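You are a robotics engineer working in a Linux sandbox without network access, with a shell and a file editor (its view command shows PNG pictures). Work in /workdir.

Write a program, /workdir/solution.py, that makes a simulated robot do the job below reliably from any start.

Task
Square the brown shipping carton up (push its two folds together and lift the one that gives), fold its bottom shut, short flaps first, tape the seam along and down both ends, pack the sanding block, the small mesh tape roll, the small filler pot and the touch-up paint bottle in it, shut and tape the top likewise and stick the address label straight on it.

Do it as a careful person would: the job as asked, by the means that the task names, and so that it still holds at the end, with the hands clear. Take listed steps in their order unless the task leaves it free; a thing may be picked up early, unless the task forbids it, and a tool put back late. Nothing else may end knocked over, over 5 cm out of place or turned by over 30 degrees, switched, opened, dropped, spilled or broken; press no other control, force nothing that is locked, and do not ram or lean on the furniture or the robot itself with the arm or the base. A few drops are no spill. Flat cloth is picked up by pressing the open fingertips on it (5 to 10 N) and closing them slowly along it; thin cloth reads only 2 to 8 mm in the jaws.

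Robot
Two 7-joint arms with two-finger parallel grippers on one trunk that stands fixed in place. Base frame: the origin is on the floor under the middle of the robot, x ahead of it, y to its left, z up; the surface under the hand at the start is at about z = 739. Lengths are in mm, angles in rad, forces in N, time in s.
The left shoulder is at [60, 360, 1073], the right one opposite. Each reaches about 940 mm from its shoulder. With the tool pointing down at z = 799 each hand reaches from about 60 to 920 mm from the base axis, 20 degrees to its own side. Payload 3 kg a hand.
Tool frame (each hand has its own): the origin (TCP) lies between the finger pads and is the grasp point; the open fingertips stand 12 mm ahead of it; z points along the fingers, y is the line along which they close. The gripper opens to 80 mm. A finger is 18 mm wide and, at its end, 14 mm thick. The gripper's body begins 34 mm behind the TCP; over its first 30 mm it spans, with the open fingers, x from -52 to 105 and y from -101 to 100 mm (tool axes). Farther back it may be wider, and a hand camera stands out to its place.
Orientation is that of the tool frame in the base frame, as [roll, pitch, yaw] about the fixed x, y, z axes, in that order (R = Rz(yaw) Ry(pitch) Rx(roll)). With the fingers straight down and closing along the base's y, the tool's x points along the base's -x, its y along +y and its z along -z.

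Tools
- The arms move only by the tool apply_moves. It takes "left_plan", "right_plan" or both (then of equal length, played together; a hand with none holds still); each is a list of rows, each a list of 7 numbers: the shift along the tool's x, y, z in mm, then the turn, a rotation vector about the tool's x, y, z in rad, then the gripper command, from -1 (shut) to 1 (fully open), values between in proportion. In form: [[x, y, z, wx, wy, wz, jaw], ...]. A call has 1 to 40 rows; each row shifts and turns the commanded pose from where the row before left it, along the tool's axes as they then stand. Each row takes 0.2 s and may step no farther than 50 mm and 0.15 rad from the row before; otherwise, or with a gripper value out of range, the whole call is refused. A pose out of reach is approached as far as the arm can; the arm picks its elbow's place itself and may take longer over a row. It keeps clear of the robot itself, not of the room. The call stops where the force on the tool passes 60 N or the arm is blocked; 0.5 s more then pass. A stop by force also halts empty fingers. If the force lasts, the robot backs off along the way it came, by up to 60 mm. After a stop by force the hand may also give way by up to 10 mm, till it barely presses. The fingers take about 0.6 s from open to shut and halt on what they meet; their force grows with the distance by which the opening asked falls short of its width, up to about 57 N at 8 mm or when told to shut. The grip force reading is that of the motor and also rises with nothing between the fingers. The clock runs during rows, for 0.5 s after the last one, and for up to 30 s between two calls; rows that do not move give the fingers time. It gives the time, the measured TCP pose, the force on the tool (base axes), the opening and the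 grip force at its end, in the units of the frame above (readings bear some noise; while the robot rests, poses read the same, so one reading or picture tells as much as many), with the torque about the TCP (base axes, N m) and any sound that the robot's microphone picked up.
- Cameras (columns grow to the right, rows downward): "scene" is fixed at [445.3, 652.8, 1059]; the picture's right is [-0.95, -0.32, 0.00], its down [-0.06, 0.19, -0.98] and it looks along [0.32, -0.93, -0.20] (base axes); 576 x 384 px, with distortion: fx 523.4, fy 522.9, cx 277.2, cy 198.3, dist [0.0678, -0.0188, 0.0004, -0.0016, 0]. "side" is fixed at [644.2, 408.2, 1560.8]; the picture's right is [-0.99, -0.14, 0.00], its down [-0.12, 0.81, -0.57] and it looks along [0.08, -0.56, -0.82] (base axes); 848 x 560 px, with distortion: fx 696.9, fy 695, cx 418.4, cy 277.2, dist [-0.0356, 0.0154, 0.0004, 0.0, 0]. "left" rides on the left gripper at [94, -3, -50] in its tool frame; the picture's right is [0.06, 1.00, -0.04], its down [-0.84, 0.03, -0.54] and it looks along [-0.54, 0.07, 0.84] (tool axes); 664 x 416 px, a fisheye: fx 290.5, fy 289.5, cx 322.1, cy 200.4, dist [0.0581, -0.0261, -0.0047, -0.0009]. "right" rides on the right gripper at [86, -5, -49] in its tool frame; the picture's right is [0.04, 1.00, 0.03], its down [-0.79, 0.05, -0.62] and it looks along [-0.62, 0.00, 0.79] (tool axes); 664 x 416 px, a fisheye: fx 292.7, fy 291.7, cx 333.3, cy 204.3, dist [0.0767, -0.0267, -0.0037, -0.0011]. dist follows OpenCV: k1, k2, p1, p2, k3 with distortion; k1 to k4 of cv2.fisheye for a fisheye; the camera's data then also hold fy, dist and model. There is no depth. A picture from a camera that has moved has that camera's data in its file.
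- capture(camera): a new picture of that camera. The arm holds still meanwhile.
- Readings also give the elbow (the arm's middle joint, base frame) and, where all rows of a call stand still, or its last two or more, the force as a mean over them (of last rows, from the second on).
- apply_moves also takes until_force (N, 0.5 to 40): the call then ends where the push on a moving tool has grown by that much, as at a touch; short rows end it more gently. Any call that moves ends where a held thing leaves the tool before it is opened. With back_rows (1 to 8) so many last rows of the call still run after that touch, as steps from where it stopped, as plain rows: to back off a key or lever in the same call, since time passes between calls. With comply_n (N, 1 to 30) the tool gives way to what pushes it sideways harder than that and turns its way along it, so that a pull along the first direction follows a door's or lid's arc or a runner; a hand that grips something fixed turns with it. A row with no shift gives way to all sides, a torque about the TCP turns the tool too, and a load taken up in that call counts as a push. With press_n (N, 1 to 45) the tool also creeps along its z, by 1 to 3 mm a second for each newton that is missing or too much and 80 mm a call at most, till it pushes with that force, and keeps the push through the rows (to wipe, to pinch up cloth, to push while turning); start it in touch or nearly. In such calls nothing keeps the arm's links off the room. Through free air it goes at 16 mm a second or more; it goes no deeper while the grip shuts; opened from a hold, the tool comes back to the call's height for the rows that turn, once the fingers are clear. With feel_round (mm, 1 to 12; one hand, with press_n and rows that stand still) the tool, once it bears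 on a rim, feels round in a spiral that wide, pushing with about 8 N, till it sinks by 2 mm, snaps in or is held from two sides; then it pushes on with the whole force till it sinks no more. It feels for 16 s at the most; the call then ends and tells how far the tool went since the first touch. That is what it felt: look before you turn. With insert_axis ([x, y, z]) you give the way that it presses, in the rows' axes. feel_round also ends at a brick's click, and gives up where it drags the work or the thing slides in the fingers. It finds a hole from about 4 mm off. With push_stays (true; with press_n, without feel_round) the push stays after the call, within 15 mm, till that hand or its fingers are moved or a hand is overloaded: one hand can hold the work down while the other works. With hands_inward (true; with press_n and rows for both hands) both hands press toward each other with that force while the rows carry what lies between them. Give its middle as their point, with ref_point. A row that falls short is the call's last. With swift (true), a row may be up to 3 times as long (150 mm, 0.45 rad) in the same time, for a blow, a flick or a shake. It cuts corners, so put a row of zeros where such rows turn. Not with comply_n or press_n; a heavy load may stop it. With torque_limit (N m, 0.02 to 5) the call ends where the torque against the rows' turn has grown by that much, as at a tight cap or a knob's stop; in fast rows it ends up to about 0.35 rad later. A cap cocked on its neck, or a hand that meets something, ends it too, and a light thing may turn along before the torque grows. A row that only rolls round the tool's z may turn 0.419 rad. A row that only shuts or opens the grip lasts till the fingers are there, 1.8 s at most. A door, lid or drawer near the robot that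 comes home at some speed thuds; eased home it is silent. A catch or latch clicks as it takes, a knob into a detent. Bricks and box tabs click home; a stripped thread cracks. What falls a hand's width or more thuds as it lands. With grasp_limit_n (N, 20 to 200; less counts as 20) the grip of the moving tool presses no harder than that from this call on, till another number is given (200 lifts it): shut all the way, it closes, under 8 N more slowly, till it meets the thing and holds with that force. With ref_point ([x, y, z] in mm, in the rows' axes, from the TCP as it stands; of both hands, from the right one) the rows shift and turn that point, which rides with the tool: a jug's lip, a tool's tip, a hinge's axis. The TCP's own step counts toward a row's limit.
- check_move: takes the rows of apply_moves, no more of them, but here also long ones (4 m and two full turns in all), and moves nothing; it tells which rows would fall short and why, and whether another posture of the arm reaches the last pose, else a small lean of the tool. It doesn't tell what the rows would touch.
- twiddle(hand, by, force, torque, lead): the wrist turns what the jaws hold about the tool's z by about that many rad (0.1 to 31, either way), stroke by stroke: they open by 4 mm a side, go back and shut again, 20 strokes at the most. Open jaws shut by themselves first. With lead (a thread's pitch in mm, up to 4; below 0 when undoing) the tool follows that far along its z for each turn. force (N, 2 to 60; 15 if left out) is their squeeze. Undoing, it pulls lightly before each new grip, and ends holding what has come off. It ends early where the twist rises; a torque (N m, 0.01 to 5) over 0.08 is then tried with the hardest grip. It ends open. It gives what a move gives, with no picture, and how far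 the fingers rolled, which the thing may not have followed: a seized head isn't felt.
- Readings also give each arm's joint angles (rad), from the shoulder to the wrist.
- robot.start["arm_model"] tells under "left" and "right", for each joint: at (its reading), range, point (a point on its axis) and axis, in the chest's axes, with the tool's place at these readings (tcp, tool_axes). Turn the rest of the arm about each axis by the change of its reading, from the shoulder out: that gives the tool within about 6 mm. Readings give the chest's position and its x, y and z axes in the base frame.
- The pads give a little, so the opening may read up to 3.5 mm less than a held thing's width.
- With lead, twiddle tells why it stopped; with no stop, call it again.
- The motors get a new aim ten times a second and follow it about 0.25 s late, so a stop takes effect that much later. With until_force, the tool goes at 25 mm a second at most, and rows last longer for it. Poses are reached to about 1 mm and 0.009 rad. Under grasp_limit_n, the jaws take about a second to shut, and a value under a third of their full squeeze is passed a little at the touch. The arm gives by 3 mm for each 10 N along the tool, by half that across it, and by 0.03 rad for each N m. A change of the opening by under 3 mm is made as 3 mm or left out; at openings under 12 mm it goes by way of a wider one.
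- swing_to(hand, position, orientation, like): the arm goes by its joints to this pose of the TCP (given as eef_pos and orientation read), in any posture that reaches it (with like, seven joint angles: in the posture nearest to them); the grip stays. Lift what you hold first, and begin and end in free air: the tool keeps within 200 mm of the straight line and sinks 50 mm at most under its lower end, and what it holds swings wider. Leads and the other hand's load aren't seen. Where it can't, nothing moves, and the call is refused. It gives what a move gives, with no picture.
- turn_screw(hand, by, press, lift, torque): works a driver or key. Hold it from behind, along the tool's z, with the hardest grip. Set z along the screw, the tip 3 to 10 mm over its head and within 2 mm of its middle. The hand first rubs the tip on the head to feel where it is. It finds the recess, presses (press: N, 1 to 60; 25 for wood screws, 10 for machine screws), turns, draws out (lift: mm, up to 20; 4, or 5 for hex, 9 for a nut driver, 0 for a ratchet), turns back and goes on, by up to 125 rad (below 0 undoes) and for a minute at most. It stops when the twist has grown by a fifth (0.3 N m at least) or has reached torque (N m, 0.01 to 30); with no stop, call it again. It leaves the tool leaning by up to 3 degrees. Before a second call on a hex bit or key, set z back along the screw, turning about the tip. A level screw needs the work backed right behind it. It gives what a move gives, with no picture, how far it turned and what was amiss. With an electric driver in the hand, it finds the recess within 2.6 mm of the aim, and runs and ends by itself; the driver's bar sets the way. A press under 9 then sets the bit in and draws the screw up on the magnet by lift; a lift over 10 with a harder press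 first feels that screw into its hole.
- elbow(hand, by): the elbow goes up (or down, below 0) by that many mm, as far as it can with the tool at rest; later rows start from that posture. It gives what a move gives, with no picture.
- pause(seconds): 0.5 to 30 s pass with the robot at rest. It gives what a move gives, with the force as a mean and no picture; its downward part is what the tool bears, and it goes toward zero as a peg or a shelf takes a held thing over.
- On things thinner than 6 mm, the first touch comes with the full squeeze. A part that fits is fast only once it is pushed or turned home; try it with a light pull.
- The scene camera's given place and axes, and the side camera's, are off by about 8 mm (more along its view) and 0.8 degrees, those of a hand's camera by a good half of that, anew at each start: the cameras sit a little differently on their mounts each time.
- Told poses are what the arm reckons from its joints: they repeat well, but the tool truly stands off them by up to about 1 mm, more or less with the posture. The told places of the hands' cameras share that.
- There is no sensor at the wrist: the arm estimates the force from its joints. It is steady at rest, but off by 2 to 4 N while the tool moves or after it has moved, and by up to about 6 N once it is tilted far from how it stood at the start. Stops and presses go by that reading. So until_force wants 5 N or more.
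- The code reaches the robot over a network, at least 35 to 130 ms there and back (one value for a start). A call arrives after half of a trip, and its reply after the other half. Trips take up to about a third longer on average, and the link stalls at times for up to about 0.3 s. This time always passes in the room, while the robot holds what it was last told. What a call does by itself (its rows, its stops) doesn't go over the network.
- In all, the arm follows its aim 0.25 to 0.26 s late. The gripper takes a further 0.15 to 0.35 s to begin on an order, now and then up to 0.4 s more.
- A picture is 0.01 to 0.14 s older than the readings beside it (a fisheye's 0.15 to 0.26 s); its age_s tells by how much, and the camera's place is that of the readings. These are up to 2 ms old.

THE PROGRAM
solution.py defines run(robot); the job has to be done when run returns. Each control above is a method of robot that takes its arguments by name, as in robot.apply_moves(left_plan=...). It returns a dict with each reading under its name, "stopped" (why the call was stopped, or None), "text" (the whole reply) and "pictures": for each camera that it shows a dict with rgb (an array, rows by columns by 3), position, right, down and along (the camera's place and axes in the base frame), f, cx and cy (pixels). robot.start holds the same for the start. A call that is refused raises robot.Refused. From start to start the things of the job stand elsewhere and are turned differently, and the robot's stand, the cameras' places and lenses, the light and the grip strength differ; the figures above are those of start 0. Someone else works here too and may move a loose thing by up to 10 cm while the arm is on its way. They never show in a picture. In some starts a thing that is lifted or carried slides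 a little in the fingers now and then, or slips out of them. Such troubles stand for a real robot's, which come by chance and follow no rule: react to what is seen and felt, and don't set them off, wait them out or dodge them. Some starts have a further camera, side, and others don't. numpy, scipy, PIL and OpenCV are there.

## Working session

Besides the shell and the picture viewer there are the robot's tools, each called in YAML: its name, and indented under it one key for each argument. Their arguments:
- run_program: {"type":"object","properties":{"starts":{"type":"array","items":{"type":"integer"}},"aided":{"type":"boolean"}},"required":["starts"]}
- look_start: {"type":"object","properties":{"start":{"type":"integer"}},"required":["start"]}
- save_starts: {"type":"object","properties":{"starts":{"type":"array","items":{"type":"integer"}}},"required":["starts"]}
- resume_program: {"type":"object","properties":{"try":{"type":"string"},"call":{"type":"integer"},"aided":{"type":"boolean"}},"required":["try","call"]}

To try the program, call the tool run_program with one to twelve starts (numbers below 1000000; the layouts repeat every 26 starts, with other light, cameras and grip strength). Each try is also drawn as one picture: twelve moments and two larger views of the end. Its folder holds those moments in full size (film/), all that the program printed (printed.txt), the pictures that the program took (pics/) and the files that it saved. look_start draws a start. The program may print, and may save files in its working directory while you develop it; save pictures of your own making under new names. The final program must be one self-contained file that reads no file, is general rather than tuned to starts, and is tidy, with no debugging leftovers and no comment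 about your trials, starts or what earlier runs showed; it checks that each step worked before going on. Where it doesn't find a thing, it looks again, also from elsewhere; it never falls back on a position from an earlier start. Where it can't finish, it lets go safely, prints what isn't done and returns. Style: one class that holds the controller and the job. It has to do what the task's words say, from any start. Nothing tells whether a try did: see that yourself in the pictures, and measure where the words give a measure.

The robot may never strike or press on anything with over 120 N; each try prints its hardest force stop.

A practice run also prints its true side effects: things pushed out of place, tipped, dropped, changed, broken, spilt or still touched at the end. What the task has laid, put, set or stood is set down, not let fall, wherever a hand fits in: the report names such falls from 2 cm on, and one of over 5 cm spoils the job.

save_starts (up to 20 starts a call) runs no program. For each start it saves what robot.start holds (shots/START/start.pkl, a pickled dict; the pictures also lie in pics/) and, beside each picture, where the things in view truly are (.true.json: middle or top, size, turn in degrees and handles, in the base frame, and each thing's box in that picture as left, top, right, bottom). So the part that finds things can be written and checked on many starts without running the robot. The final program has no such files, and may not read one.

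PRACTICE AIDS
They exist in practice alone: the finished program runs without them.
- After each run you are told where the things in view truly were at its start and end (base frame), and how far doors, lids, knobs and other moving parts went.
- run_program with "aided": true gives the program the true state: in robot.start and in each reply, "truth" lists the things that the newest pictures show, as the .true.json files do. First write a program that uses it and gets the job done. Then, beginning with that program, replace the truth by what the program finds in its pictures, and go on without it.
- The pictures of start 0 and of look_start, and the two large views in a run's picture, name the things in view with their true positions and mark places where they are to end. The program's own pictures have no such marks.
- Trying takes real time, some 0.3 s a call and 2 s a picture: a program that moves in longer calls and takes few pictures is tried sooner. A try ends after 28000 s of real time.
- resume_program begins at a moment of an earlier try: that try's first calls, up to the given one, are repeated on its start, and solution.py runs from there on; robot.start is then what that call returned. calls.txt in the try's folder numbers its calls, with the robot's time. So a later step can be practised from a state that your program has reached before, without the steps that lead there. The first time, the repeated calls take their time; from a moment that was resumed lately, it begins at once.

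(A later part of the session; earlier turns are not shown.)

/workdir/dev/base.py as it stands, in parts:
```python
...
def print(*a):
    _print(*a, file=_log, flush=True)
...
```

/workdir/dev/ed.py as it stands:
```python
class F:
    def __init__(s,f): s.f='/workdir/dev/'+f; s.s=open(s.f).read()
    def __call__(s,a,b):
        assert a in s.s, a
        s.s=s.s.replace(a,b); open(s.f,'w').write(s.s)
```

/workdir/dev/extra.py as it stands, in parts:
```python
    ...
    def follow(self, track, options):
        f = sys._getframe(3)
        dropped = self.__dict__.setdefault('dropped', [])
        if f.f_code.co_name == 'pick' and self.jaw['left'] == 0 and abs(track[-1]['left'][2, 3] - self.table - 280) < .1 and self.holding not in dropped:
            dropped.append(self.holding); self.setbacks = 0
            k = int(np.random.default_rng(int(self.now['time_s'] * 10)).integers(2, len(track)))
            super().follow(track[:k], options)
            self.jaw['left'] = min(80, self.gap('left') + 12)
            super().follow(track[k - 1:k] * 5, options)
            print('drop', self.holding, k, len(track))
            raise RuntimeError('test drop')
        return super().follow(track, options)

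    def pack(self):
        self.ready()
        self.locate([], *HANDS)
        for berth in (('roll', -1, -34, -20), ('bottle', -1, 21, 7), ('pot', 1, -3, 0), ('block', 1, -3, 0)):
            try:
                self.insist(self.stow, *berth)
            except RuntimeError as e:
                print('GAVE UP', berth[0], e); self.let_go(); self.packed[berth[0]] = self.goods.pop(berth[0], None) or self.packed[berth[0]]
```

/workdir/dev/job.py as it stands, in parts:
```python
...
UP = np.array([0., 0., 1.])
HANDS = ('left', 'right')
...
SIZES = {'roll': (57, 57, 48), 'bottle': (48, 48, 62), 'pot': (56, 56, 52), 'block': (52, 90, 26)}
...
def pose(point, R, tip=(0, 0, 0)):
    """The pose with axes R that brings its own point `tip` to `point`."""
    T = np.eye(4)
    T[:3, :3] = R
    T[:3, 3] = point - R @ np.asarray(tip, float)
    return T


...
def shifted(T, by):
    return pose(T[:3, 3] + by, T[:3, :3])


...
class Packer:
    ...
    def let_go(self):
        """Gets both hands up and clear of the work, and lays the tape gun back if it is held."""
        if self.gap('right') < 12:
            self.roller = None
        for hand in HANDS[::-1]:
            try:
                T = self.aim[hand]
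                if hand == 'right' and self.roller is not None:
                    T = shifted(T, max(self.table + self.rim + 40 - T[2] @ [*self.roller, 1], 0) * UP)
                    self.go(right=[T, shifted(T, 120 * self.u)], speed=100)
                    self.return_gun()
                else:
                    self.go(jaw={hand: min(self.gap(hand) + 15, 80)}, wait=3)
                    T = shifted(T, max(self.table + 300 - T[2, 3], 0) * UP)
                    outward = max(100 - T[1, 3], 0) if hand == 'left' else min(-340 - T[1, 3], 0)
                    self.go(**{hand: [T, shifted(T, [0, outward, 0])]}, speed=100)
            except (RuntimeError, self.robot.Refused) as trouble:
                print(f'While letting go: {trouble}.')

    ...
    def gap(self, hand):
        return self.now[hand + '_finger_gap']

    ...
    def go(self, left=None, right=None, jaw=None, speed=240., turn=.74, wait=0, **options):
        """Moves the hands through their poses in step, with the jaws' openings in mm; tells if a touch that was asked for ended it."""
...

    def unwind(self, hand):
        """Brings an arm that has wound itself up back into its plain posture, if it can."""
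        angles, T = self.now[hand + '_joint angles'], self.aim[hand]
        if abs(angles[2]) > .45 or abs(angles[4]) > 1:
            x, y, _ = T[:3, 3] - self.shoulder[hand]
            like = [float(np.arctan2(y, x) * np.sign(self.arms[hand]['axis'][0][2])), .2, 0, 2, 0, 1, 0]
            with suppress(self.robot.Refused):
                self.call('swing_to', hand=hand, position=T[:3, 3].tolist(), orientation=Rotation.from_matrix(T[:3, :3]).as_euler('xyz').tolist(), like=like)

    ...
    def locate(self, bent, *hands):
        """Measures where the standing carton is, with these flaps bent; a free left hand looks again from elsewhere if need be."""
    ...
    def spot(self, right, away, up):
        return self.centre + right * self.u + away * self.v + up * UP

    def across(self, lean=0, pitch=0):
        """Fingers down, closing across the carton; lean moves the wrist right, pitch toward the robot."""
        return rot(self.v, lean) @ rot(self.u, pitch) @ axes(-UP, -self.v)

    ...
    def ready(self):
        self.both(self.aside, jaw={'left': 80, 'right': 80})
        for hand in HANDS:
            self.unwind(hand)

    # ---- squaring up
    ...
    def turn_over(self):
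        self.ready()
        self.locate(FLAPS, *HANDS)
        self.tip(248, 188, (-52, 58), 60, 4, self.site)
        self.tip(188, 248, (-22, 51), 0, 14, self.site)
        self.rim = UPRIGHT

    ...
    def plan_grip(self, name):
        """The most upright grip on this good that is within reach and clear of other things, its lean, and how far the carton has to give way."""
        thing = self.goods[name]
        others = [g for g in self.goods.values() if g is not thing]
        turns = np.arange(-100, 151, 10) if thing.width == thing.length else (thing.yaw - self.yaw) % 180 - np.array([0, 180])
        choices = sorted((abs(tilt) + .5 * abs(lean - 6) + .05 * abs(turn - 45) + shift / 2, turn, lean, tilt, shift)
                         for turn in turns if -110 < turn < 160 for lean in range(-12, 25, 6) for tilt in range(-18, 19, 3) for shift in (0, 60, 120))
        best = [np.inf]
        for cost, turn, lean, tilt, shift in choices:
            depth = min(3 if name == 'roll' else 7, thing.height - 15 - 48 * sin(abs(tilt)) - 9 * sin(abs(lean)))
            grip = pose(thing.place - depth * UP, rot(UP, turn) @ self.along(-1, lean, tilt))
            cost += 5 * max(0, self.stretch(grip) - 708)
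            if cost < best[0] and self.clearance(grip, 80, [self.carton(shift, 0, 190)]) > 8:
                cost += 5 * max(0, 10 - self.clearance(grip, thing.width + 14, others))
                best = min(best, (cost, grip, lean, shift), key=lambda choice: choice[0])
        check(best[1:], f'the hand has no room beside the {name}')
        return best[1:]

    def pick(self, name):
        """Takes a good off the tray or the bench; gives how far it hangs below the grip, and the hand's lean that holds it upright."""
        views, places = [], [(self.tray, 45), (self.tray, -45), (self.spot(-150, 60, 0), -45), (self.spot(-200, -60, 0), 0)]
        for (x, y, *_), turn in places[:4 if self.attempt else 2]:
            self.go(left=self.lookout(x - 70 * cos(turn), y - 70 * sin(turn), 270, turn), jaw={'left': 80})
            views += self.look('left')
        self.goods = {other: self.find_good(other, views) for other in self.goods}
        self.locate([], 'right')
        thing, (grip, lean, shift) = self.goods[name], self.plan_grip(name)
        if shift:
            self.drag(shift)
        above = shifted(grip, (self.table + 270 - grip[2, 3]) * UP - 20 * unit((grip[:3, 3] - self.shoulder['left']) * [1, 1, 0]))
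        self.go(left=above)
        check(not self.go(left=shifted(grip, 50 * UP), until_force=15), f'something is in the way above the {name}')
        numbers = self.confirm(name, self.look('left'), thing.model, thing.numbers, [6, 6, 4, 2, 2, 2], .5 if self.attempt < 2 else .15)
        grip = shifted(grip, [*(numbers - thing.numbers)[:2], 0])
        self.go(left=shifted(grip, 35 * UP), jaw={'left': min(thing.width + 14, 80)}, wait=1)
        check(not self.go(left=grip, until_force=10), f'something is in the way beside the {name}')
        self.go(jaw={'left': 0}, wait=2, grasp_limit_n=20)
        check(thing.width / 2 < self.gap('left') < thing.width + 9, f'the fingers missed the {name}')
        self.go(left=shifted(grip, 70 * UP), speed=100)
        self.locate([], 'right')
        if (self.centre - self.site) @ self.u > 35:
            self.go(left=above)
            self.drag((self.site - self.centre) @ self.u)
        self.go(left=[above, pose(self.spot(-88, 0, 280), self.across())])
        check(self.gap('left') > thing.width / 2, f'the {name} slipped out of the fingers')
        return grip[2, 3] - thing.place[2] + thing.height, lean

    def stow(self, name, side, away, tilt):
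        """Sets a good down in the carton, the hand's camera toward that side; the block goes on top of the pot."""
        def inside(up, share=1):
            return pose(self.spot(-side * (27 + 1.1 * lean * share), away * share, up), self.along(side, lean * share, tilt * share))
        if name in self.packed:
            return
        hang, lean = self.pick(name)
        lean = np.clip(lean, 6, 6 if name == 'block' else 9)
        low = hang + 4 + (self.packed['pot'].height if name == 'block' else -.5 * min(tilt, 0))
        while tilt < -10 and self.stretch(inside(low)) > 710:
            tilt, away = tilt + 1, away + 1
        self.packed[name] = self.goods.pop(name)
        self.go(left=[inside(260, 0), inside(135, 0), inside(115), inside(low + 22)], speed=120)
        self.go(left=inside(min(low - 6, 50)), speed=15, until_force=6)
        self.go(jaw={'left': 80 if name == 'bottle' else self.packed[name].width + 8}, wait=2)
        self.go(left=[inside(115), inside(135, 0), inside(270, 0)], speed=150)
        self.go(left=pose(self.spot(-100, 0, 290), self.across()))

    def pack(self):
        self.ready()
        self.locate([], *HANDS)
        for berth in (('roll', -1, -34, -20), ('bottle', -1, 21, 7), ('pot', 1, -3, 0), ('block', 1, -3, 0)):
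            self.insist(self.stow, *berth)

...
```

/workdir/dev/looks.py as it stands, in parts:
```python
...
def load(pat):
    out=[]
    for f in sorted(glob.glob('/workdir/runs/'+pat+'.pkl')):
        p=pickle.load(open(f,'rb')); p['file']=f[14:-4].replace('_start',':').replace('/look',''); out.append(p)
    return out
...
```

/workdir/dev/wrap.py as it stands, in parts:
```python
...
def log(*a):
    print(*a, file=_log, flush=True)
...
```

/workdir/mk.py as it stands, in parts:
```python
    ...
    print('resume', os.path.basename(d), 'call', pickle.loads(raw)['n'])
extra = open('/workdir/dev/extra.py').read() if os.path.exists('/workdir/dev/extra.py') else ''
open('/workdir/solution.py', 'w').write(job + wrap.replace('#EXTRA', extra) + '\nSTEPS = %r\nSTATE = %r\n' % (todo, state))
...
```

run_program:
  starts: [20807,24,31211,18206]
  aided: true

```text
start 20807: the program ran to its end; ended at 733 s after 582 calls; force stops 0; side effects: none; picture: runs/088_start20807/film.png
truly, at the start (base frame, mm): brown shipping carton middle [716.0, -37.0, 740.0], turned -80.0 degrees; sanding block middle [647.0, 234.0, 759.0], turned 127.0 degrees; brown shipping carton inside top [672.0, -44.0, 827.0], turned -80.0 degrees; small mesh tape roll middle [752.0, 323.0, 768.0], turned -20.0 degrees; small filler pot middle [765.0, 240.0, 773.0], turned 167.0 degrees; touch-up paint bottle middle [612.0, 323.0, 774.0], turned 98.0 degrees; address label middle [955.0, -223.0, 814.0], turned -77.0 degrees; brown shipping carton back bottom flap middle [652.0, -220.0, 750.0], turned to 0.0 degrees (shut 90.0, open 0.0); brown shipping carton right bottom flap middle [662.0, -254.0, 743.0], turned to -0.0 degrees (shut 90.0, open 0.0); brown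 shipping carton front bottom flap middle [623.0, -53.0, 740.0], turned to 0.0 degrees (shut 90.0, open 0.0); brown shipping carton left bottom flap middle [621.0, -17.0, 747.0], turned to 0.0 degrees (shut 90.0, open 0.0); brown shipping carton back wall middle [745.0, -204.0, 750.0], turned to 178.0 degrees (shut 90.0, open 0.0); brown shipping carton left wall middle [710.0, -2.0, 747.0], turned to 2.0 degrees (shut 90.0, open 0.0); touch-up goods board middle [690.0, 279.0, 745.0], turned -84.0 degrees; brown shipping carton back top flap middle [837.0, -188.0, 750.0], turned to 0.0 degrees (shut 90.0, open 0.0); red tape gun middle [797.0, -442.0, 768.0], turned 61.0 degrees
truly, at the end (base frame, mm): brown shipping carton middle [660.0, -37.0, 791.0], turned -11.0 degrees; sanding block middle [649.0, -94.0, 808.0], turned -11.0 degrees; brown shipping carton inside top [643.0, -122.0, 746.0], turned -11.0 degrees; small mesh tape roll middle [583.0, -137.0, 769.0], turned 1.0 degrees; small filler pot middle [650.0, -98.0, 768.0], turned 79.0 degrees; touch-up paint bottle middle [666.0, -158.0, 774.0], turned 59.0 degrees; address label middle [955.0, -223.0, 814.0], turned -77.0 degrees; brown shipping carton front top flap middle [660.0, -38.0, 885.0], turned to 0.5 degrees (shut 90.0, open 0.0); brown shipping carton right top flap middle [766.0, -146.0, 881.0], turned to 0.2 degrees (shut 90.0, open 0.0); brown shipping carton left top flap middle [527.0, -100.0, 881.0], turned to 0.3 degrees (shut 90.0, open 0.0); brown shipping carton back top flap middle [633.0, -208.0, 885.0], turned to 1.4 degrees (shut 90.0, open 0.0); brown shipping carton right wall middle [766.0, -146.0, 791.0], turned to 87.7 degrees (shut 90.0, open 0.0); brown shipping carton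 left wall middle [527.0, -100.0, 791.0], turned to 87.7 degrees (shut 90.0, open 0.0); brown shipping carton front bottom flap middle [652.0, -80.0, 741.0], turned to 90.2 degrees (shut 90.0, open 0.0); brown shipping carton back wall middle [633.0, -209.0, 791.0], turned to 92.3 degrees (shut 90.0, open 0.0); brown shipping carton left bottom flap middle [569.0, -107.0, 744.0], turned to 89.9 degrees (shut 90.0, open 0.0)
truly, parts that move: brown shipping carton back bottom flap turns from 90 (shut) to 0 (open) degrees: 0 at the start, -0.2 to 90.3 on the way, 90.2 at the end; brown shipping carton right bottom flap turns from 90 (shut) to 0 (open) degrees: -0 at the start, -0 to 93.6 on the way, 89.9 at the end; brown shipping carton front bottom flap turns from 90 (shut) to 0 (open) degrees: 0 at the start, -9 to 90.3 on the way, 90.2 at the end; brown shipping carton left bottom flap turns from 90 (shut) to 0 (open) degrees: 0 at the start, 0 to 98.1 on the way, 89.9 at the end; brown shipping carton back wall turns from 90 (shut) to 0 (open) degrees: 178 at the start, 90.1 to 178 on the way, 92.3 at the end; brown shipping carton left wall turns from 90 (shut) to 0 (open) degrees: 2 at the start, 2 to 89.9 on the way, 87.7 at the end; brown shipping carton back top flap turns from 90 (shut) to 0 (open) degrees: 0 at the start, -0.2 to 5 on the way, 1.4 at the end; brown shipping carton left top flap turns from 90 (shut) to 0 (open) degrees: 0 at the start, 0 to 0.3 on the way, 0.3 at the end
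drop roll 11 12
Trying again: test drop.
drop bottle 2 11
Trying again: test drop.
drop pot 10 11
Trying again: test drop.
drop block 6 20
Trying again: test drop.

start 24: the program ran to its end; ended at 788 s after 674 calls; force stops 0; side effects: owner block was dropped, not set down; owner filler was dropped, not set down; sanding block was let fall 18 cm into its place; small filler pot was let fall 17 cm into its place; picture: runs/088_start24/film.png
truly, at the start (base frame, mm): brown shipping carton middle [699.0, 90.0, 739.0], turned -80.0 degrees; sanding block middle [580.0, 487.0, 755.0], turned 1.0 degrees; brown shipping carton inside top [655.0, 82.0, 826.0], turned -80.0 degrees; small mesh tape roll middle [683.0, 489.0, 766.0], turned 54.0 degrees; small filler pot middle [616.0, 309.0, 770.0], turned 131.0 degrees; touch-up paint bottle middle [713.0, 340.0, 774.0], turned -151.0 degrees; address label middle [904.0, -85.0, 812.0], turned -82.0 degrees; brown shipping carton back bottom flap middle [636.0, -94.0, 749.0], turned to 0.0 degrees (shut 90.0, open 0.0); brown shipping carton right bottom flap middle [646.0, -128.0, 742.0], turned to -0.0 degrees (shut 90.0, open 0.0); touch-up goods board middle [647.0, 422.0, 743.0], turned -165.0 degrees; brown shipping carton front bottom flap middle [607.0, 73.0, 739.0], turned to 0.0 degrees (shut 90.0, open 0.0); brown shipping carton left bottom flap middle [605.0, 109.0, 746.0], turned to 0.0 degrees (shut 90.0, open 0.0); brown shipping carton back wall middle [729.0, -78.0, 749.0], turned to 178.0 degrees (shut 90.0, open 0.0); brown shipping carton right wall middle [735.0, -112.0, 742.0], turned to 2.0 degrees (shut 90.0, open 0.0); brown shipping carton left wall middle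 [693.0, 124.0, 746.0], turned to 2.0 degrees (shut 90.0, open 0.0); brown shipping carton back top flap middle [821.0, -61.0, 749.0], turned to 0.0 degrees (shut 90.0, open 0.0)
truly, at the end (base frame, mm): brown shipping carton middle [654.0, 20.0, 790.0], turned -11.0 degrees; sanding block middle [572.0, -15.0, 770.0], turned 104.0 degrees; brown shipping carton inside top [637.0, -65.0, 745.0], turned -11.0 degrees; small mesh tape roll middle [581.0, -84.0, 767.0], turned 10.0 degrees; small filler pot middle [637.0, -49.0, 768.0], turned -51.0 degrees; touch-up paint bottle middle [658.0, -98.0, 774.0], turned 172.0 degrees; address label middle [904.0, -85.0, 812.0], turned -82.0 degrees; brown shipping carton front top flap middle [654.0, 20.0, 884.0], turned to -0.5 degrees (shut 90.0, open 0.0); brown shipping carton left top flap middle [521.0, -44.0, 880.0], turned to 0.3 degrees (shut 90.0, open 0.0); brown shipping carton back top flap middle [628.0, -151.0, 883.0], turned to 1.1 degrees (shut 90.0, open 0.0); brown shipping carton right top flap middle [760.0, -89.0, 880.0], turned to -0.0 degrees (shut 90.0, open 0.0); brown shipping carton left wall middle [521.0, -43.0, 790.0], turned to 87.7 degrees (shut 90.0, open 0.0); brown shipping carton front bottom flap middle [645.0, -22.0, 739.0], turned to 89.8 degrees (shut 90.0, open 0.0); brown shipping carton back wall middle [628.0, -152.0, 789.0], turned to 92.3 degrees (shut 90.0, open 0.0); brown shipping carton right wall middle [760.0, -88.0, 790.0], turned to 87.7 degrees (shut 90.0, open 0.0); brown shipping carton left bottom flap middle [564.0, -49.0, 743.0], turned to 89.9 degrees (shut 90.0, open 0.0)
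truly, parts that move: brown shipping carton back bottom flap turns from 90 (shut) to 0 (open) degrees: 0 at the start, 0 to 90.3 on the way, 90.2 at the end; brown shipping carton right bottom flap turns from 90 (shut) to 0 (open) degrees: -0 at the start, -0 to 93 on the way, 89.9 at the end; brown shipping carton front bottom flap turns from 90 (shut) to 0 (open) degrees: 0 at the start, -3.8 to 90.3 on the way, 89.8 at the end; brown shipping carton left bottom flap turns from 90 (shut) to 0 (open) degrees: 0 at the start, 0 to 94.6 on the way, 89.9 at the end; brown shipping carton back wall turns from 90 (shut) to 0 (open) degrees: 178 at the start, 89.5 to 178 on the way, 92.3 at the end; brown shipping carton right wall turns from 90 (shut) to 0 (open) degrees: 2 at the start, 2 to 89.7 on the way, 87.7 at the end; brown shipping carton left wall turns from 90 (shut) to 0 (open) degrees: 2 at the start, 2 to 90.5 on the way, 87.7 at the end; brown shipping carton back top flap turns from 90 (shut) to 0 (open) degrees: 0 at the start, -0.1 to 5.7 on the way, 1.1 at the end
drop roll 3 14
Trying again: test drop.
drop bottle 2 10
Trying again: test drop.
drop pot 10 11
Trying again: test drop.
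Trying again: a pose is out of reach.
drop block 9 14
Trying again: test drop.
Trying again: the block is not where it was.
Trying again: a pose is out of reach.

start 31211: the program ran to its end; ended at 555 s after 461 calls; force stops 0; side effects: owner tape on the floor; owner tape was dropped, not set down; owner paint was dropped, not set down; touch-up paint bottle was let fall 5 cm into its place; picture: runs/088_start31211/film.png
truly, at the start (base frame, mm): brown shipping carton middle [745.0, -183.0, 748.0], turned -131.0 degrees; sanding block middle [700.0, 80.0, 764.0], turned 71.0 degrees; brown shipping carton inside top [711.0, -154.0, 835.0], turned -131.0 degrees; small mesh tape roll middle [849.0, 84.0, 775.0], turned 29.0 degrees; small filler pot middle [739.0, 138.0, 778.0], turned -75.0 degrees; touch-up paint bottle middle [822.0, 8.0, 785.0], turned 43.0 degrees; address label middle [867.0, -389.0, 821.0], turned -104.0 degrees; brown shipping carton right bottom flap middle [543.0, -279.0, 751.0], turned to -0.0 degrees (shut 90.0, open 0.0); brown shipping carton back bottom flap middle [563.0, -249.0, 758.0], turned to 0.0 degrees (shut 90.0, open 0.0); brown shipping carton back wall middle [633.0, -311.0, 758.0], turned to 178.0 degrees (shut 90.0, open 0.0); brown shipping carton back top flap middle [704.0, -373.0, 758.0], turned to 0.0 degrees (shut 90.0, open 0.0); brown shipping carton front bottom flap middle [674.0, -121.0, 748.0], turned to 0.0 degrees (shut 90.0, open 0.0); red tape gun middle [634.0, -577.0, 775.0], turned -32.0 degrees; touch-up goods board middle [777.0, 78.0, 752.0], turned -122.0 degrees; brown shipping carton left bottom flap middle [700.0, -97.0, 755.0], turned to 0.0 degrees (shut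 90.0, open 0.0); brown shipping carton left wall middle [768.0, -156.0, 755.0], turned to 2.0 degrees (shut 90.0, open 0.0)
truly, at the end (base frame, mm): brown shipping carton middle [648.0, -49.0, 799.0], turned -12.0 degrees; sanding block middle [700.0, 80.0, 764.0], turned 71.0 degrees; brown shipping carton inside top [631.0, -134.0, 754.0], turned -12.0 degrees; small mesh tape roll middle [270.0, 88.0, 35.0], turned -13.0 degrees; small filler pot middle [739.0, 138.0, 778.0], turned -75.0 degrees; touch-up paint bottle middle [833.0, 14.0, 785.0], turned 39.0 degrees; address label middle [867.0, -389.0, 821.0], turned -104.0 degrees; touch-up goods board middle [777.0, 78.0, 752.0], turned -122.0 degrees; brown shipping carton right top flap middle [752.0, -159.0, 889.0], turned to 1.0 degrees (shut 90.0, open 0.0); brown shipping carton front top flap middle [648.0, -50.0, 893.0], turned to 1.3 degrees (shut 90.0, open 0.0); brown shipping carton right wall middle [753.0, -160.0, 799.0], turned to 87.7 degrees (shut 90.0, open 0.0); brown shipping carton back top flap middle [619.0, -219.0, 893.0], turned to 1.3 degrees (shut 90.0, open 0.0); brown shipping carton front bottom flap middle [640.0, -91.0, 748.0], turned to 90.2 degrees (shut 90.0, open 0.0); brown shipping carton left top flap middle [515.0, -110.0, 889.0], turned to 0.3 degrees (shut 90.0, open 0.0); brown shipping carton back wall middle [619.0, -220.0, 799.0], turned to 92.3 degrees (shut 90.0, open 0.0); brown shipping carton back bottom flap middle [628.0, -178.0, 748.0], turned to 90.2 degrees (shut 90.0, open 0.0)
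truly, parts that move: brown shipping carton right bottom flap turns from 90 (shut) to 0 (open) degrees: -0 at the start, -0 to 92.5 on the way, 89.9 at the end; brown shipping carton back bottom flap turns from 90 (shut) to 0 (open) degrees: 0 at the start, -0.2 to 90.3 on the way, 90.2 at the end; brown shipping carton back wall turns from 90 (shut) to 0 (open) degrees: 178 at the start, 90.1 to 178 on the way, 92.3 at the end; brown shipping carton back top flap turns from 90 (shut) to 0 (open) degrees: 0 at the start, -0.5 to 5 on the way, 1.3 at the end; brown shipping carton front bottom flap turns from 90 (shut) to 0 (open) degrees: 0 at the start, -4.1 to 90.3 on the way, 90.2 at the end; brown shipping carton left bottom flap turns from 90 (shut) to 0 (open) degrees: 0 at the start, 0 to 93.3 on the way, 89.9 at the end; brown shipping carton left wall turns from 90 (shut) to 0 (open) degrees: 2 at the start, 2 to 89.9 on the way, 87.7 at the end; brown shipping carton right wall turns from 90 (shut) to 0 (open) degrees: 2 at the start, 2 to 89.9 on the way, 87.7 at the end
drop roll 8 10
Trying again: test drop.
Trying again: the roll was not found.
Trying again: the roll was not found.
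Trying again: the roll was not found.
Trying again: the roll was not found.
GAVE UP roll the roll was not found
Trying again: stopped in row 4 (left hand): the held thing left the tool; the commanded pose is now the measured one.
CRASH pack

start 18206: the program ran to its end; ended at 762 s after 619 calls; force stops 0; side effects: none; picture: runs/088_start18206/film.png
truly, at the start (base frame, mm): brown shipping carton middle [676.0, -104.0, 739.0], turned -101.0 degrees; sanding block middle [842.0, 218.0, 756.0], turned 83.0 degrees; brown shipping carton inside top [632.0, -95.0, 826.0], turned -101.0 degrees; small mesh tape roll middle [678.0, 199.0, 768.0], turned -121.0 degrees; small filler pot middle [697.0, 124.0, 771.0], turned 7.0 degrees; touch-up paint bottle middle [853.0, 130.0, 772.0], turned 34.0 degrees; address label middle [888.0, -326.0, 812.0], turned -108.0 degrees; brown shipping carton back bottom flap middle [552.0, -253.0, 749.0], turned to 0.0 degrees (shut 90.0, open 0.0); brown shipping carton right bottom flap middle [550.0, -288.0, 742.0], turned to -0.0 degrees (shut 90.0, open 0.0); brown shipping carton back wall middle [644.0, -271.0, 749.0], turned to 178.0 degrees (shut 90.0, open 0.0); touch-up goods board middle [777.0, 174.0, 743.0], turned 101.0 degrees; brown shipping carton front bottom flap middle [584.0, -86.0, 739.0], turned to 0.0 degrees (shut 90.0, open 0.0); brown shipping carton back top flap middle [737.0, -288.0, 749.0], turned to 0.0 degrees (shut 90.0, open 0.0); brown shipping carton left bottom flap middle [594.0, -52.0, 746.0], turned to 0.0 degrees (shut 90.0, open 0.0); brown shipping carton left wall middle [683.0, -69.0, 746.0], turned to 2.0 degrees (shut 90.0, open 0.0); brown shipping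 carton front top flap middle [768.0, -121.0, 739.0], turned to 0.0 degrees (shut 90.0, open 0.0)
truly, at the end (base frame, mm): brown shipping carton middle [655.0, -36.0, 790.0], turned -11.0 degrees; sanding block middle [648.0, -95.0, 811.0], turned 169.0 degrees; brown shipping carton inside top [637.0, -121.0, 745.0], turned -11.0 degrees; small mesh tape roll middle [578.0, -146.0, 769.0], turned -104.0 degrees; small filler pot middle [648.0, -91.0, 769.0], turned -137.0 degrees; touch-up paint bottle middle [662.0, -160.0, 772.0], turned -4.0 degrees; address label middle [888.0, -326.0, 812.0], turned -108.0 degrees; brown shipping carton front top flap middle [654.0, -37.0, 883.0], turned to 1.3 degrees (shut 90.0, open 0.0); brown shipping carton right top flap middle [761.0, -146.0, 880.0], turned to -1.5 degrees (shut 90.0, open 0.0); brown shipping carton left top flap middle [521.0, -98.0, 880.0], turned to 0.1 degrees (shut 90.0, open 0.0); brown shipping carton back top flap middle [627.0, -207.0, 883.0], turned to 0.7 degrees (shut 90.0, open 0.0); brown shipping carton right wall middle [760.0, -146.0, 790.0], turned to 87.7 degrees (shut 90.0, open 0.0); brown shipping carton left wall middle [521.0, -98.0, 790.0], turned to 87.7 degrees (shut 90.0, open 0.0); brown shipping carton front bottom flap middle [646.0, -78.0, 739.0], turned to 90.1 degrees (shut 90.0, open 0.0); brown shipping carton back wall middle [627.0, -207.0, 790.0], turned to 92.3 degrees (shut 90.0, open 0.0); brown shipping carton left bottom flap middle [564.0, -105.0, 743.0], turned to 89.9 degrees (shut 90.0, open 0.0)
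truly, parts that move: brown shipping carton back bottom flap turns from 90 (shut) to 0 (open) degrees: 0 at the start, -0.5 to 90.3 on the way, 90.1 at the end; brown shipping carton right bottom flap turns from 90 (shut) to 0 (open) degrees: -0 at the start, -0 to 92.6 on the way, 89.9 at the end; brown shipping carton back wall turns from 90 (shut) to 0 (open) degrees: 178 at the start, 89 to 178 on the way, 92.3 at the end; brown shipping carton front bottom flap turns from 90 (shut) to 0 (open) degrees: 0 at the start, -4.1 to 90.3 on the way, 90.1 at the end; brown shipping carton back top flap turns from 90 (shut) to 0 (open) degrees: 0 at the start, 0 to 4.8 on the way, 0.7 at the end; brown shipping carton left bottom flap turns from 90 (shut) to 0 (open) degrees: 0 at the start, 0 to 96.2 on the way, 89.9 at the end; brown shipping carton left wall turns from 90 (shut) to 0 (open) degrees: 2 at the start, 2 to 91 on the way, 87.7 at the end; brown shipping carton front top flap turns from 90 (shut) to 0 (open) degrees: 0 at the start, -0.2 to 5.9 on the way, 1.3 at the end
drop roll 9 10
Trying again: test drop.
drop bottle 3 9
Trying again: test drop.
Trying again: stopped in row 4 (left hand): the held thing left the tool; the commanded pose is now the measured one.
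drop pot 8 10
Trying again: test drop.
drop block 7 11
Trying again: test drop.
```

```bash
cd /workdir && cp dev/job_085.py solution.py; tail -2 runs/088_start31211/log.txt | head -1; grep -c drag runs/088*/log.txt; grep -n -E "drag|LET GO|STOP|MISS|ODD short" runs/088_start24/log.txt | tail -42 | head -30 | cut -c1-190; python3 -c "
import pickle,sys; sys.path.insert(0,'dev')
d=pickle.load(open('runs/088_start24/after_turn_over.pkl','rb')); print(d['site'],d['centre'],d['shoulder'])"
```

```text
KeyError: 'too many setbacks'
runs/088_start18206/log.txt:0
runs/088_start20807/log.txt:0
runs/088_start24/log.txt:0
runs/088_start31211/log.txt:0
195:LET GO test drop
235:444 STOP pick:1017 L 1,0,0 R -1,-3,-1 | c=3,-1,51 y0 th88 pot -131,-79,26 t0    [heard: thud]
236:LET GO test drop
257:  ODD short stow:1033 go:1184 left : row 9, 10, 11, 15, 17, 18, 19, 21 (row 9: joint 1, 7 at its end (1 is at the shoulder); short by 5.0 m
258:  ODD short stow:1033 go:1184 left : row 1, 2, 3, 7, 9, 10, 12 (row 1: joint 1, 7 at its end (1 is at the shoulder); short by 7.0 mm and 0.
259:  ODD short stow:1033 go:1184 left : row 1, 2, 3, 6, 8, 9, 10, 11 (row 1: joint 1, 7 at its end (1 is at the shoulder); short by 7.0 mm and
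260:  ODD short stow:1033 go:1184 left : row 1, 2, 3, 6, 7, 8, 10 (row 1: joint 1, 7 at its end (1 is at the shoulder); short by 11.0 mm and 0.
261:  ODD short stow:1033 go:1184 left : row 1, 2, 3, 6, 7, 8, 9 (row 1: joint 1, 7 at its end (1 is at the shoulder); short by 18.0 mm and 0.1
262:  ODD short stow:1033 go:1184 left : row 1, 2, 3, 5, 6, 8 (row 1: joint 1, 7 at its end (1 is at the shoulder); short by 24.0 mm and 0.14 r
263:  ODD short stow:1033 go:1184 left : row 1, 2, 3, 4, 5, 7 (row 1: joint 1, 7 at its end (1 is at the shoulder); short by 31.0 mm and 0.157 
264:  ODD short stow:1033 go:1184 left : row 1, 2, 3, 4, 6 (row 1: joint 1, 7 at its end (1 is at the shoulder); short by 38.0 mm and 0.14 rad;
265:  ODD short stow:1033 go:1184 left : row 1, 2, 3, 5 (row 1: joint 1, 7 at its end (1 is at the shoulder); short by 46.0 mm and 0.14 rad; an
266:  ODD short stow:1033 go:1184 left : row 1, 2, 3, 4 (row 1: joint 1, 7 at its end (1 is at the shoulder); short by 46.0 mm and 0.14 rad; an
267:  ODD short stow:1033 go:1184 left : row 1, 2, 3 (row 1: joint 1, 7 at its end (1 is at the shoulder); short by 46.0 mm and 0.14 rad; anoth
268:  ODD short stow:1033 go:1184 left : row 1, 2 (row 1: joint 1, 7 at its end (1 is at the shoulder); short by 46.0 mm and 0.122 rad; another
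269:  ODD short stow:1033 go:1184 left : row 1 (row 1: joint 1, 7 at its end (1 is at the shoulder); short by 46.0 mm and 0.105 rad; another po
270:  ODD short stow:1033 go:1184 left : row 1 (row 1: joint 1, 7 at its end (1 is at the shoulder); short by 46.0 mm and 0.105 rad; another po
271:  ODD short stow:1033 go:1184 left : row 1 (row 1: joint 1, 7 at its end (1 is at the shoulder); short by 46.0 mm and 0.105 rad; another po
272:  ODD short stow:1033 go:1184 left : row 1 (row 1: joint 1, 7 at its end (1 is at the shoulder); short by 46.0 mm and 0.105 rad; another po
273:  ODD short stow:1033 go:1184 left : row 1 (row 1: joint 1, 7 at its end (1 is at the shoulder); short by 46.0 mm and 0.105 rad; another po
274:522 STOP stow:1033 L 1,-2,-1 R 0,-3,-2 | c=3,-2,51 y0 th88 pot -43,-6,213 t24   
275:LET GO a pose is out of reach
292:560 STOP pick:1017 L 0,-1,1 R -1,-2,-2 | c=3,-2,52 y0 th88 block -281,-98,18 t17    [heard: thud]
293:LET GO test drop
307:LET GO the block is not where it was
327:  ODD short stow:1033 go:1184 left : row 9, 10, 11, 15, 17, 18 (row 9: joint 1, 7 at its end (1 is at the shoulder); short by 6.0 mm and 0.
328:  ODD short stow:1033 go:1184 left : row 1, 2, 3, 7, 9 (row 1: joint 1, 7 at its end (1 is at the shoulder); short by 7.0 mm and 0.14 rad; 
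329:  ODD short stow:1033 go:1184 left : row 1, 2, 3, 7, 8 (row 1: joint 1, 7 at its end (1 is at the shoulder); short by 7.0 mm and 0.14 rad; 
330:  ODD short stow:1033 go:1184 left : row 1, 2, 3, 6, 7 (row 1: joint 1, 7 at its end (1 is at the shoulder); short by 11.0 mm and 0.14 rad;
331:  ODD short stow:1033 go:1184 left : row 1, 2, 3, 6 (row 1: joint 1, 7 at its end (1 is at the shoulder); short by 18.0 mm and 0.14 rad; an
[645.63427042 -65.98031939 737.51168468] [645.63427042 -65.98031939 737.51168468] {'left': array([  60.2,  360. , 1073.1]), 'right': array([  60.2, -360. , 1073.1])}
```

```bash
cd /workdir; cmp solution.py dev/job_085.py && echo "solution = 085 version"; sed -n 196,257p runs/088_start24/log.txt | grep -v "see " | cut -c1-150; grep -n "ODD short" runs/088_start24/log.txt | head -3 | cut -c1-100;  sed -n 1,60p dev/kin.py
```

```text
solution = 085 version
362 let_go:294 L 1,-1,2 R 1,-4,-1 | c=3,-1,51 y0 th88   
364 let_go:297 L 1,-1,2 R 1,-4,-1 | c=3,-1,51 y0 th88   
366 let_go:294 L 1,-1,2 R 1,-4,-1 | c=3,-1,51 y0 th88   
368 let_go:297 L -1,-1,0 R 0,-4,-1 | c=3,-1,51 y0 th88   
370 pick:996 L -1,-1,1 R 1,-3,-1 | c=3,-1,51 y0 th88   
374 pick:996 L 1,0,2 R 0,-4,-1 | c=3,-1,51 y0 th88   
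378 pick:996 L 1,0,2 R -2,-4,-2 | c=3,-1,51 y0 th88   
382 pick:996 L 2,1,0 R -2,-4,-2 | c=3,-1,51 y0 th88   
388 pick:1004 L 1,0,1 R -1,-4,-1 | c=3,-1,51 y0 th88   
390 pick:1005 L 1,1,1 R 0,-4,0 | c=3,-1,51 y0 th88   
394 pick:1008 L 0,0,0 R -1,-4,0 | c=3,-1,51 y0 th88   
396 pick:1009 L 1,0,1 R 0,-5,0 | c=3,-1,51 y0 th88   
398 pick:1010 L 1,0,2 R 0,-4,-1 | c=3,-1,51 y0 th88  gripl 50/17  
400 pick:1012 L -1,0,0 R 0,-4,-1 | c=3,-1,51 y0 th88 bottle -406,-22,105 t0  gripl 50/17  
404 pick:1017 L 0,-1,0 R -1,-2,-1 | c=3,-1,51 y0 th88 bottle -88,-3,255 t6  gripl 50/16  
406 stow:1033 L -2,0,0 R -2,-3,-1 | c=3,-1,51 y0 th88 bottle 32,24,55 t7   
408 stow:1034 L -1,0,2 R -2,-3,-1 | c=3,-1,51 y0 th88 bottle 32,24,36 t7  9 (left hand): the force on the tool changed by as much as w 
410 stow:1035 L -1,0,2 R -2,-3,-2 | c=2,-5,51 y0 th88 bottle 33,18,36 t6 roll 33,-62,29 t0   
412 stow:1036 L 1,1,-1 R -2,-3,-1 | c=2,-5,51 y0 th88   
414 stow:1037 L 1,0,2 R -2,-3,0 | c=2,-5,51 y0 th88   
416 pick:996 L 0,0,1 R -2,-2,0 | c=2,-5,51 y0 th88   
420 pick:996 L 1,1,2 R -3,-2,0 | c=2,-5,51 y0 th88   
426 pick:1004 L 0,0,1 R -2,-2,0 | c=3,-2,51 y0 th88   
428 pick:1005 L 1,0,1 R -1,-3,1 | c=3,-2,51 y0 th88   
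432 pick:1008 L 1,-1,0 R -1,-3,1 | c=3,-2,51 y0 th88   
434 pick:1009 L 0,-1,0 R -1,-3,1 | c=3,-2,51 y0 th88   
436 pick:1010 L 0,-2,0 R -1,-3,1 | c=3,-2,51 y0 th88  gripl 53/18  
438 pick:1012 L 2,0,-3 R -1,-3,0 | c=3,-2,51 y0 th88 pot -357,-100,102 t0  gripl 53/18  
444 STOP pick:1017 L 1,0,0 R -1,-3,-1 | c=3,-1,51 y0 th88 pot -131,-79,26 t0    [heard: thud]
LET GO test drop
446 let_go:294 L 1,0,0 R -1,-3,-1 | c=3,-1,51 y0 th88   
448 let_go:297 L 1,0,0 R -1,-3,-1 | c=3,-1,51 y0 th88   
450 let_go:294 L 1,0,1 R -1,-3,-1 | c=3,-1,51 y0 th88   
452 let_go:297 L 1,2,-1 R -1,-3,0 | c=3,-1,51 y0 th88   
454 pick:996 L 1,0,0 R 0,-5,0 | c=3,-1,51 y0 th88   
458 pick:996 L 1,0,1 R 0,-5,0 | c=3,-1,51 y0 th88   
462 pick:996 L 0,-1,0 R -1,-2,1 | c=3,-1,51 y0 th88   
466 pick:996 L 1,0,0 R -1,-4,-1 | c=3,-1,51 y0 th88   
472 pick:1004 L 0,-1,1 R -1,-3,-2 | c=3,-1,51 y0 th88   
474 pick:1005 L 1,-1,1 R -1,-3,-1 | c=3,-1,51 y0 th88   
478 pick:1008 L 1,0,1 R -1,-4,-1 | c=3,-1,51 y0 th88   
480 pick:1009 L 1,0,2 R -1,-4,-1 | c=3,-1,51 y0 th88   
482 pick:1010 L 1,-1,1 R -1,-4,-1 | c=3,-1,51 y0 th88  gripl 53/17  
484 pick:1012 L 0,-2,0 R -1,-3,-1 | w=-84,-4,51 y0 th88 pot -132,-79,97 t0  gripl 53/17  
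488 pick:1017 L 0,-1,0 R -3,-4,-3 | c=3,-2,51 y0 th88 pot -88,-8,263 t24  gripl 53/16  
  ODD short stow:1033 go:1184 left : row 9, 10, 11, 15, 17, 18, 19, 21 (row 9: joint 1, 7 at its end (1 is at the shoulder); short by 5.0 m
257:  ODD short stow:1033 go:1184 left : row 9, 10, 11, 15, 17, 18, 19, 21 (row 9: joint 1, 7 at its
258:  ODD short stow:1033 go:1184 left : row 1, 2, 3, 7, 9, 10, 12 (row 1: joint 1, 7 at its end (1 
259:  ODD short stow:1033 go:1184 left : row 1, 2, 3, 6, 8, 9, 10, 11 (row 1: joint 1, 7 at its end 
import numpy as np, pickle
from scipy.spatial.transform import Rotation as Rot
np.set_printoptions(precision=2, suppress=True, linewidth=200)
UP = np.array([0., 0., 1.])
def unit(v):
    v = np.asarray(v, float); return v / np.linalg.norm(v)
def rot(axis, deg): return Rot.from_rotvec(unit(axis) * np.radians(deg)).as_matrix()
def pose(p, R):
    T = np.eye(4); T[:3, :3] = R; T[:3, 3] = p; return T
def axes(z, x):
    z = unit(z); x = np.asarray(x, float); x = unit(x - z * (x @ z)); return np.column_stack([x, np.cross(z, x), z])
def between(A, B, s):
    w = Rot.from_matrix(A[:3, :3].T @ B[:3, :3]).as_rotvec()
    return pose(A[:3, 3] * (1 - s) + B[:3, 3] * s, A[:3, :3] @ Rot.from_rotvec(w * s).as_matrix())
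S = pickle.load(open('/workdir/shots/0/start.pkl', 'rb'))
class Arm:
    def __init__(self, h):
        m = S['arm_model'][h]; c = np.array([0, 0, 1073.])
        self.q0 = np.array(m['at']); self.lim = np.array(m['range']); self.p = np.array(m['point']) + c
        self.a = np.array([unit(a) for a in m['axis']])
        self.T0 = pose(np.array(m['tcp']) + c, Rot.from_matrix(np.array(m['tool_axes']).T).as_matrix())
        self.K = [np.array([[0, -a[2], a[1]], [a[2], 0, -a[0]], [-a[1], a[0], 0]]) for a in self.a]
        self.K2 = [k @ k for k in self.K]
    def fk(self, q):
        R = np.eye(3); t = np.zeros(3); P = np.zeros((7, 3)); A = np.zeros((7, 3)); I = np.eye(3)
        for i in range(7):
            P[i] = R @ self.p[i] + t; A[i] = R @ self.a[i]; d = q[i] - self.q0[i]
            R = R @ (I + np.sin(d) * self.K[i] + (1 - np.cos(d)) * self.K2[i]); t = P[i] - R @ self.p[i]
        return pose(t, R) @ self.T0, P, A
    def ik(self, T, q, n=30, null=.05):
        q = np.array(q, float); mid = self.lim.mean(1); half = (self.lim[:, 1] - self.lim[:, 0]) / 2
        for it in range(n):
            C, P, A = self.fk(q)
            e = np.r_[(T[:3, 3] - C[:3, 3]) / 300, Rot.from_matrix(T[:3, :3] @ C[:3, :3].T).as_rotvec()]
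            J = np.r_[np.cross(A, C[:3, 3] - P).T / 300, A.T]
            Ji = J.T @ np.linalg.inv(J @ J.T + 2e-3 * np.eye(6))
            g = -((q - mid) / half) ** 7 * 3; g[2] -= .15 * q[2]
            dq = Ji @ e + (np.eye(7) - Ji @ J) @ g * null * (it < n - 5)
            q = np.clip(q + dq * min(1, .3 / (abs(dq).max() + 1e-9)), self.lim[:, 0], self.lim[:, 1]); q[3] = max(q[3], .5)
        C, P, A = self.fk(q)
        return q, np.linalg.norm(T[:3, 3] - C[:3, 3]) + 300 * Rot.from_matrix(T[:3, :3] @ C[:3, :3].T).magnitude()
    def follow(self, Ts, q=None, step=6):
        q = self.q0 if q is None else q; out = []
        for T in Ts:
            C = self.fk(q)[0]; worst = 0
            for k in range(1, step + 1):
                q, e = self.ik(between(C, T, k / step), q, 12); worst = max(worst, e)
            out.append((q, e, worst))
        return out
ARM = {h: Arm(h) for h in ('left', 'right')}
```

```bash
cd /workdir/dev && PYTHONPATH=. python3 - <<'EOF'
from ed import F
rep=F('job.py')
rep('''        """Gets both hands up and clear of the work, and lays the tape gun back if it is held."""''',
    '''        """Gets both hands up and clear of the work; a held tape gun is laid back first, and a held good set down."""''')
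rep('''                else:
                    self.go(jaw={hand: min(self.gap(hand) + 15, 80)}, wait=3)
''','''                else:
                    if hand == 'left' and self.jaw[hand] == 0 and self.gap(hand) > 15:
                        self.go(left=shifted(T, (self.table + 14 - T[2, 3]) * UP), until_force=7)
                    self.go(jaw={hand: min(self.gap(hand) + 15, 80)}, wait=3)
''')
rep('''    def unwind(self, hand):
        """Brings an arm that has wound itself up back into its plain posture, if it can."""
        angles, T = self.now[hand + '_joint angles'], self.aim[hand]
        if abs(angles[2]) > .45 or abs(angles[4]) > 1:
''','''    def unwind(self, hand, T):
        """Brings an arm that has wound itself up to this pose, and there back into its plain posture, if it can."""
        angles = self.now[hand + '_joint angles']
        if abs(angles[2]) > .45 or abs(angles[4]) > 1:
            self.go(**{hand: T})
''')
rep("            self.unwind(hand)\n", "            self.unwind(hand, self.aim[hand])\n")
rep('''for other in self.goods}
        self.locate([], 'right')
''','''for other in self.goods}
''')
rep("+ shift / 2, turn", "+ shift / 4, turn")
rep('''        self.go(left=[above, pose(self.spot(-88, 0, 280), self.across())])
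''','''        self.go(left=[above, pose(self.spot(-88, 0, 280), self.across())])
        self.unwind('left', pose(self.spot(-170, -80, 330), self.across()))
''')
rep('''            return
        hang, lean = self.pick(name)
''','''            return
        self.ready()
        self.locate([], *HANDS)
        hang, lean = self.pick(name)
''')
rep('''    def pack(self):
        self.ready()
        self.locate([], *HANDS)
''','''    def pack(self):
''')
rep=F('extra.py')
rep('''        self.ready()
        self.locate([], *HANDS)
''','')
rep("k = int(np.random.default_rng(int(self.now['time_s'] * 10)).integers(2, len(track)))", "k = len(track) - 1 - int(np.random.default_rng(int(self.now['time_s'] * 10)).integers(0, 3) == 0)")
rep("print('GAVE UP', berth[0], e); ", "print('GAVE UP', berth[0], e); self.setbacks = 0; ")
rep('''    def pack(self):
''','''    def unwind(self, hand, T):
        if self.step == 'pack' and hand == 'left': log('  joints', sys._getframe(1).f_code.co_name, np.array(self.now[hand + '_joint angles']))
        super().unwind(hand, T)

    def pack(self):
''')
EOF
cat > /tmp/t4.py <<'EOF'
import sys,glob,pickle,time; sys.path.insert(0,'/workdir/dev')
from job import *
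for f in sorted(glob.glob('/workdir/runs/0[78]*/after_turn_over.pkl')):
    p=Packer.__new__(Packer); p.__dict__.update(pickle.load(open(f,'rb'))); out=[]; t=time.time()
    for n in SIZES:
        try: g,l,s=p.plan_grip(n); out.append('%d/%d'%(s,np.degrees(np.arccos(-g[2,2]))))
        except RuntimeError as e: out.append('NONE')
        p.goods.pop(n)
    print(f.split('/')[3][9:],*out,end=' | ')
EOF
python3 /tmp/t4.py; cd ..; ./mk.py 88:24 pack seal2
```

```text
27 0/6 0/12 0/17 0/6 | 12 0/17 0/6 0/6 0/6 | 31 0/6 0/6 0/6 0/6 | 33 0/6 0/6 0/6 0/6 | 52 0/12 0/17 0/6 0/6 | 54 0/6 0/12 0/6 0/6 | 55 0/6 0/6 0/6 0/6 | 56 0/6 0/6 0/6 0/6 | 58 0/6 0/12 0/6 0/6 | 60 0/6 0/6 0/6 0/6 | 61 0/6 0/6 0/6 0/6 | 62 0/6 0/6 0/6 0/13 | 53 0/6 0/12 0/17 0/6 | 54 0/6 0/12 0/6 0/6 | 57 0/6 0/6 0/6 0/6 | 59 0/6 0/6 0/6 0/5 | 61 0/6 0/6 0/6 0/6 | 62 0/6 0/6 0/6 0/13 | 13 0/6 0/6 0/6 0/6 | 16 0/6 0/6 0/6 0/6 | 14 0/6 0/6 0/6 0/6 | 39 0/6 0/6 0/6 0/6 | 41 0/6 0/6 0/6 0/6 | 42 0/6 0/6 0/6 0/6 | 43 0/6 0/17 0/6 0/6 | 44 0/6 0/12 0/6 0/6 | 63 0/17 0/17 0/6 0/6 | 67 0/6 0/6 0/6 0/6 | 78 0/12 0/17 0/6 0/6 | 79 0/6 0/17 0/17 0/6 | 81 0/6 0/6 0/6 0/6 | 82 0/6 0/6 0/6 0/6 | 84 0/6 0/12 0/6 0/6 | 18206 0/6 0/12 0/6 0/6 | 20807 0/6 0/6 0/6 0/6 | 24 0/6 0/6 0/6 0/6 | 31211 0/18 0/24 0/6 0/6 | 18206 0/6 0/12 0/6 0/6 | 20807 0/6 0/6 0/6 0/6 | 24 0/6 0/6 0/6 0/6 | 31211 0/18 0/24 0/6 0/6 | resume 088_start24 call 241
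```

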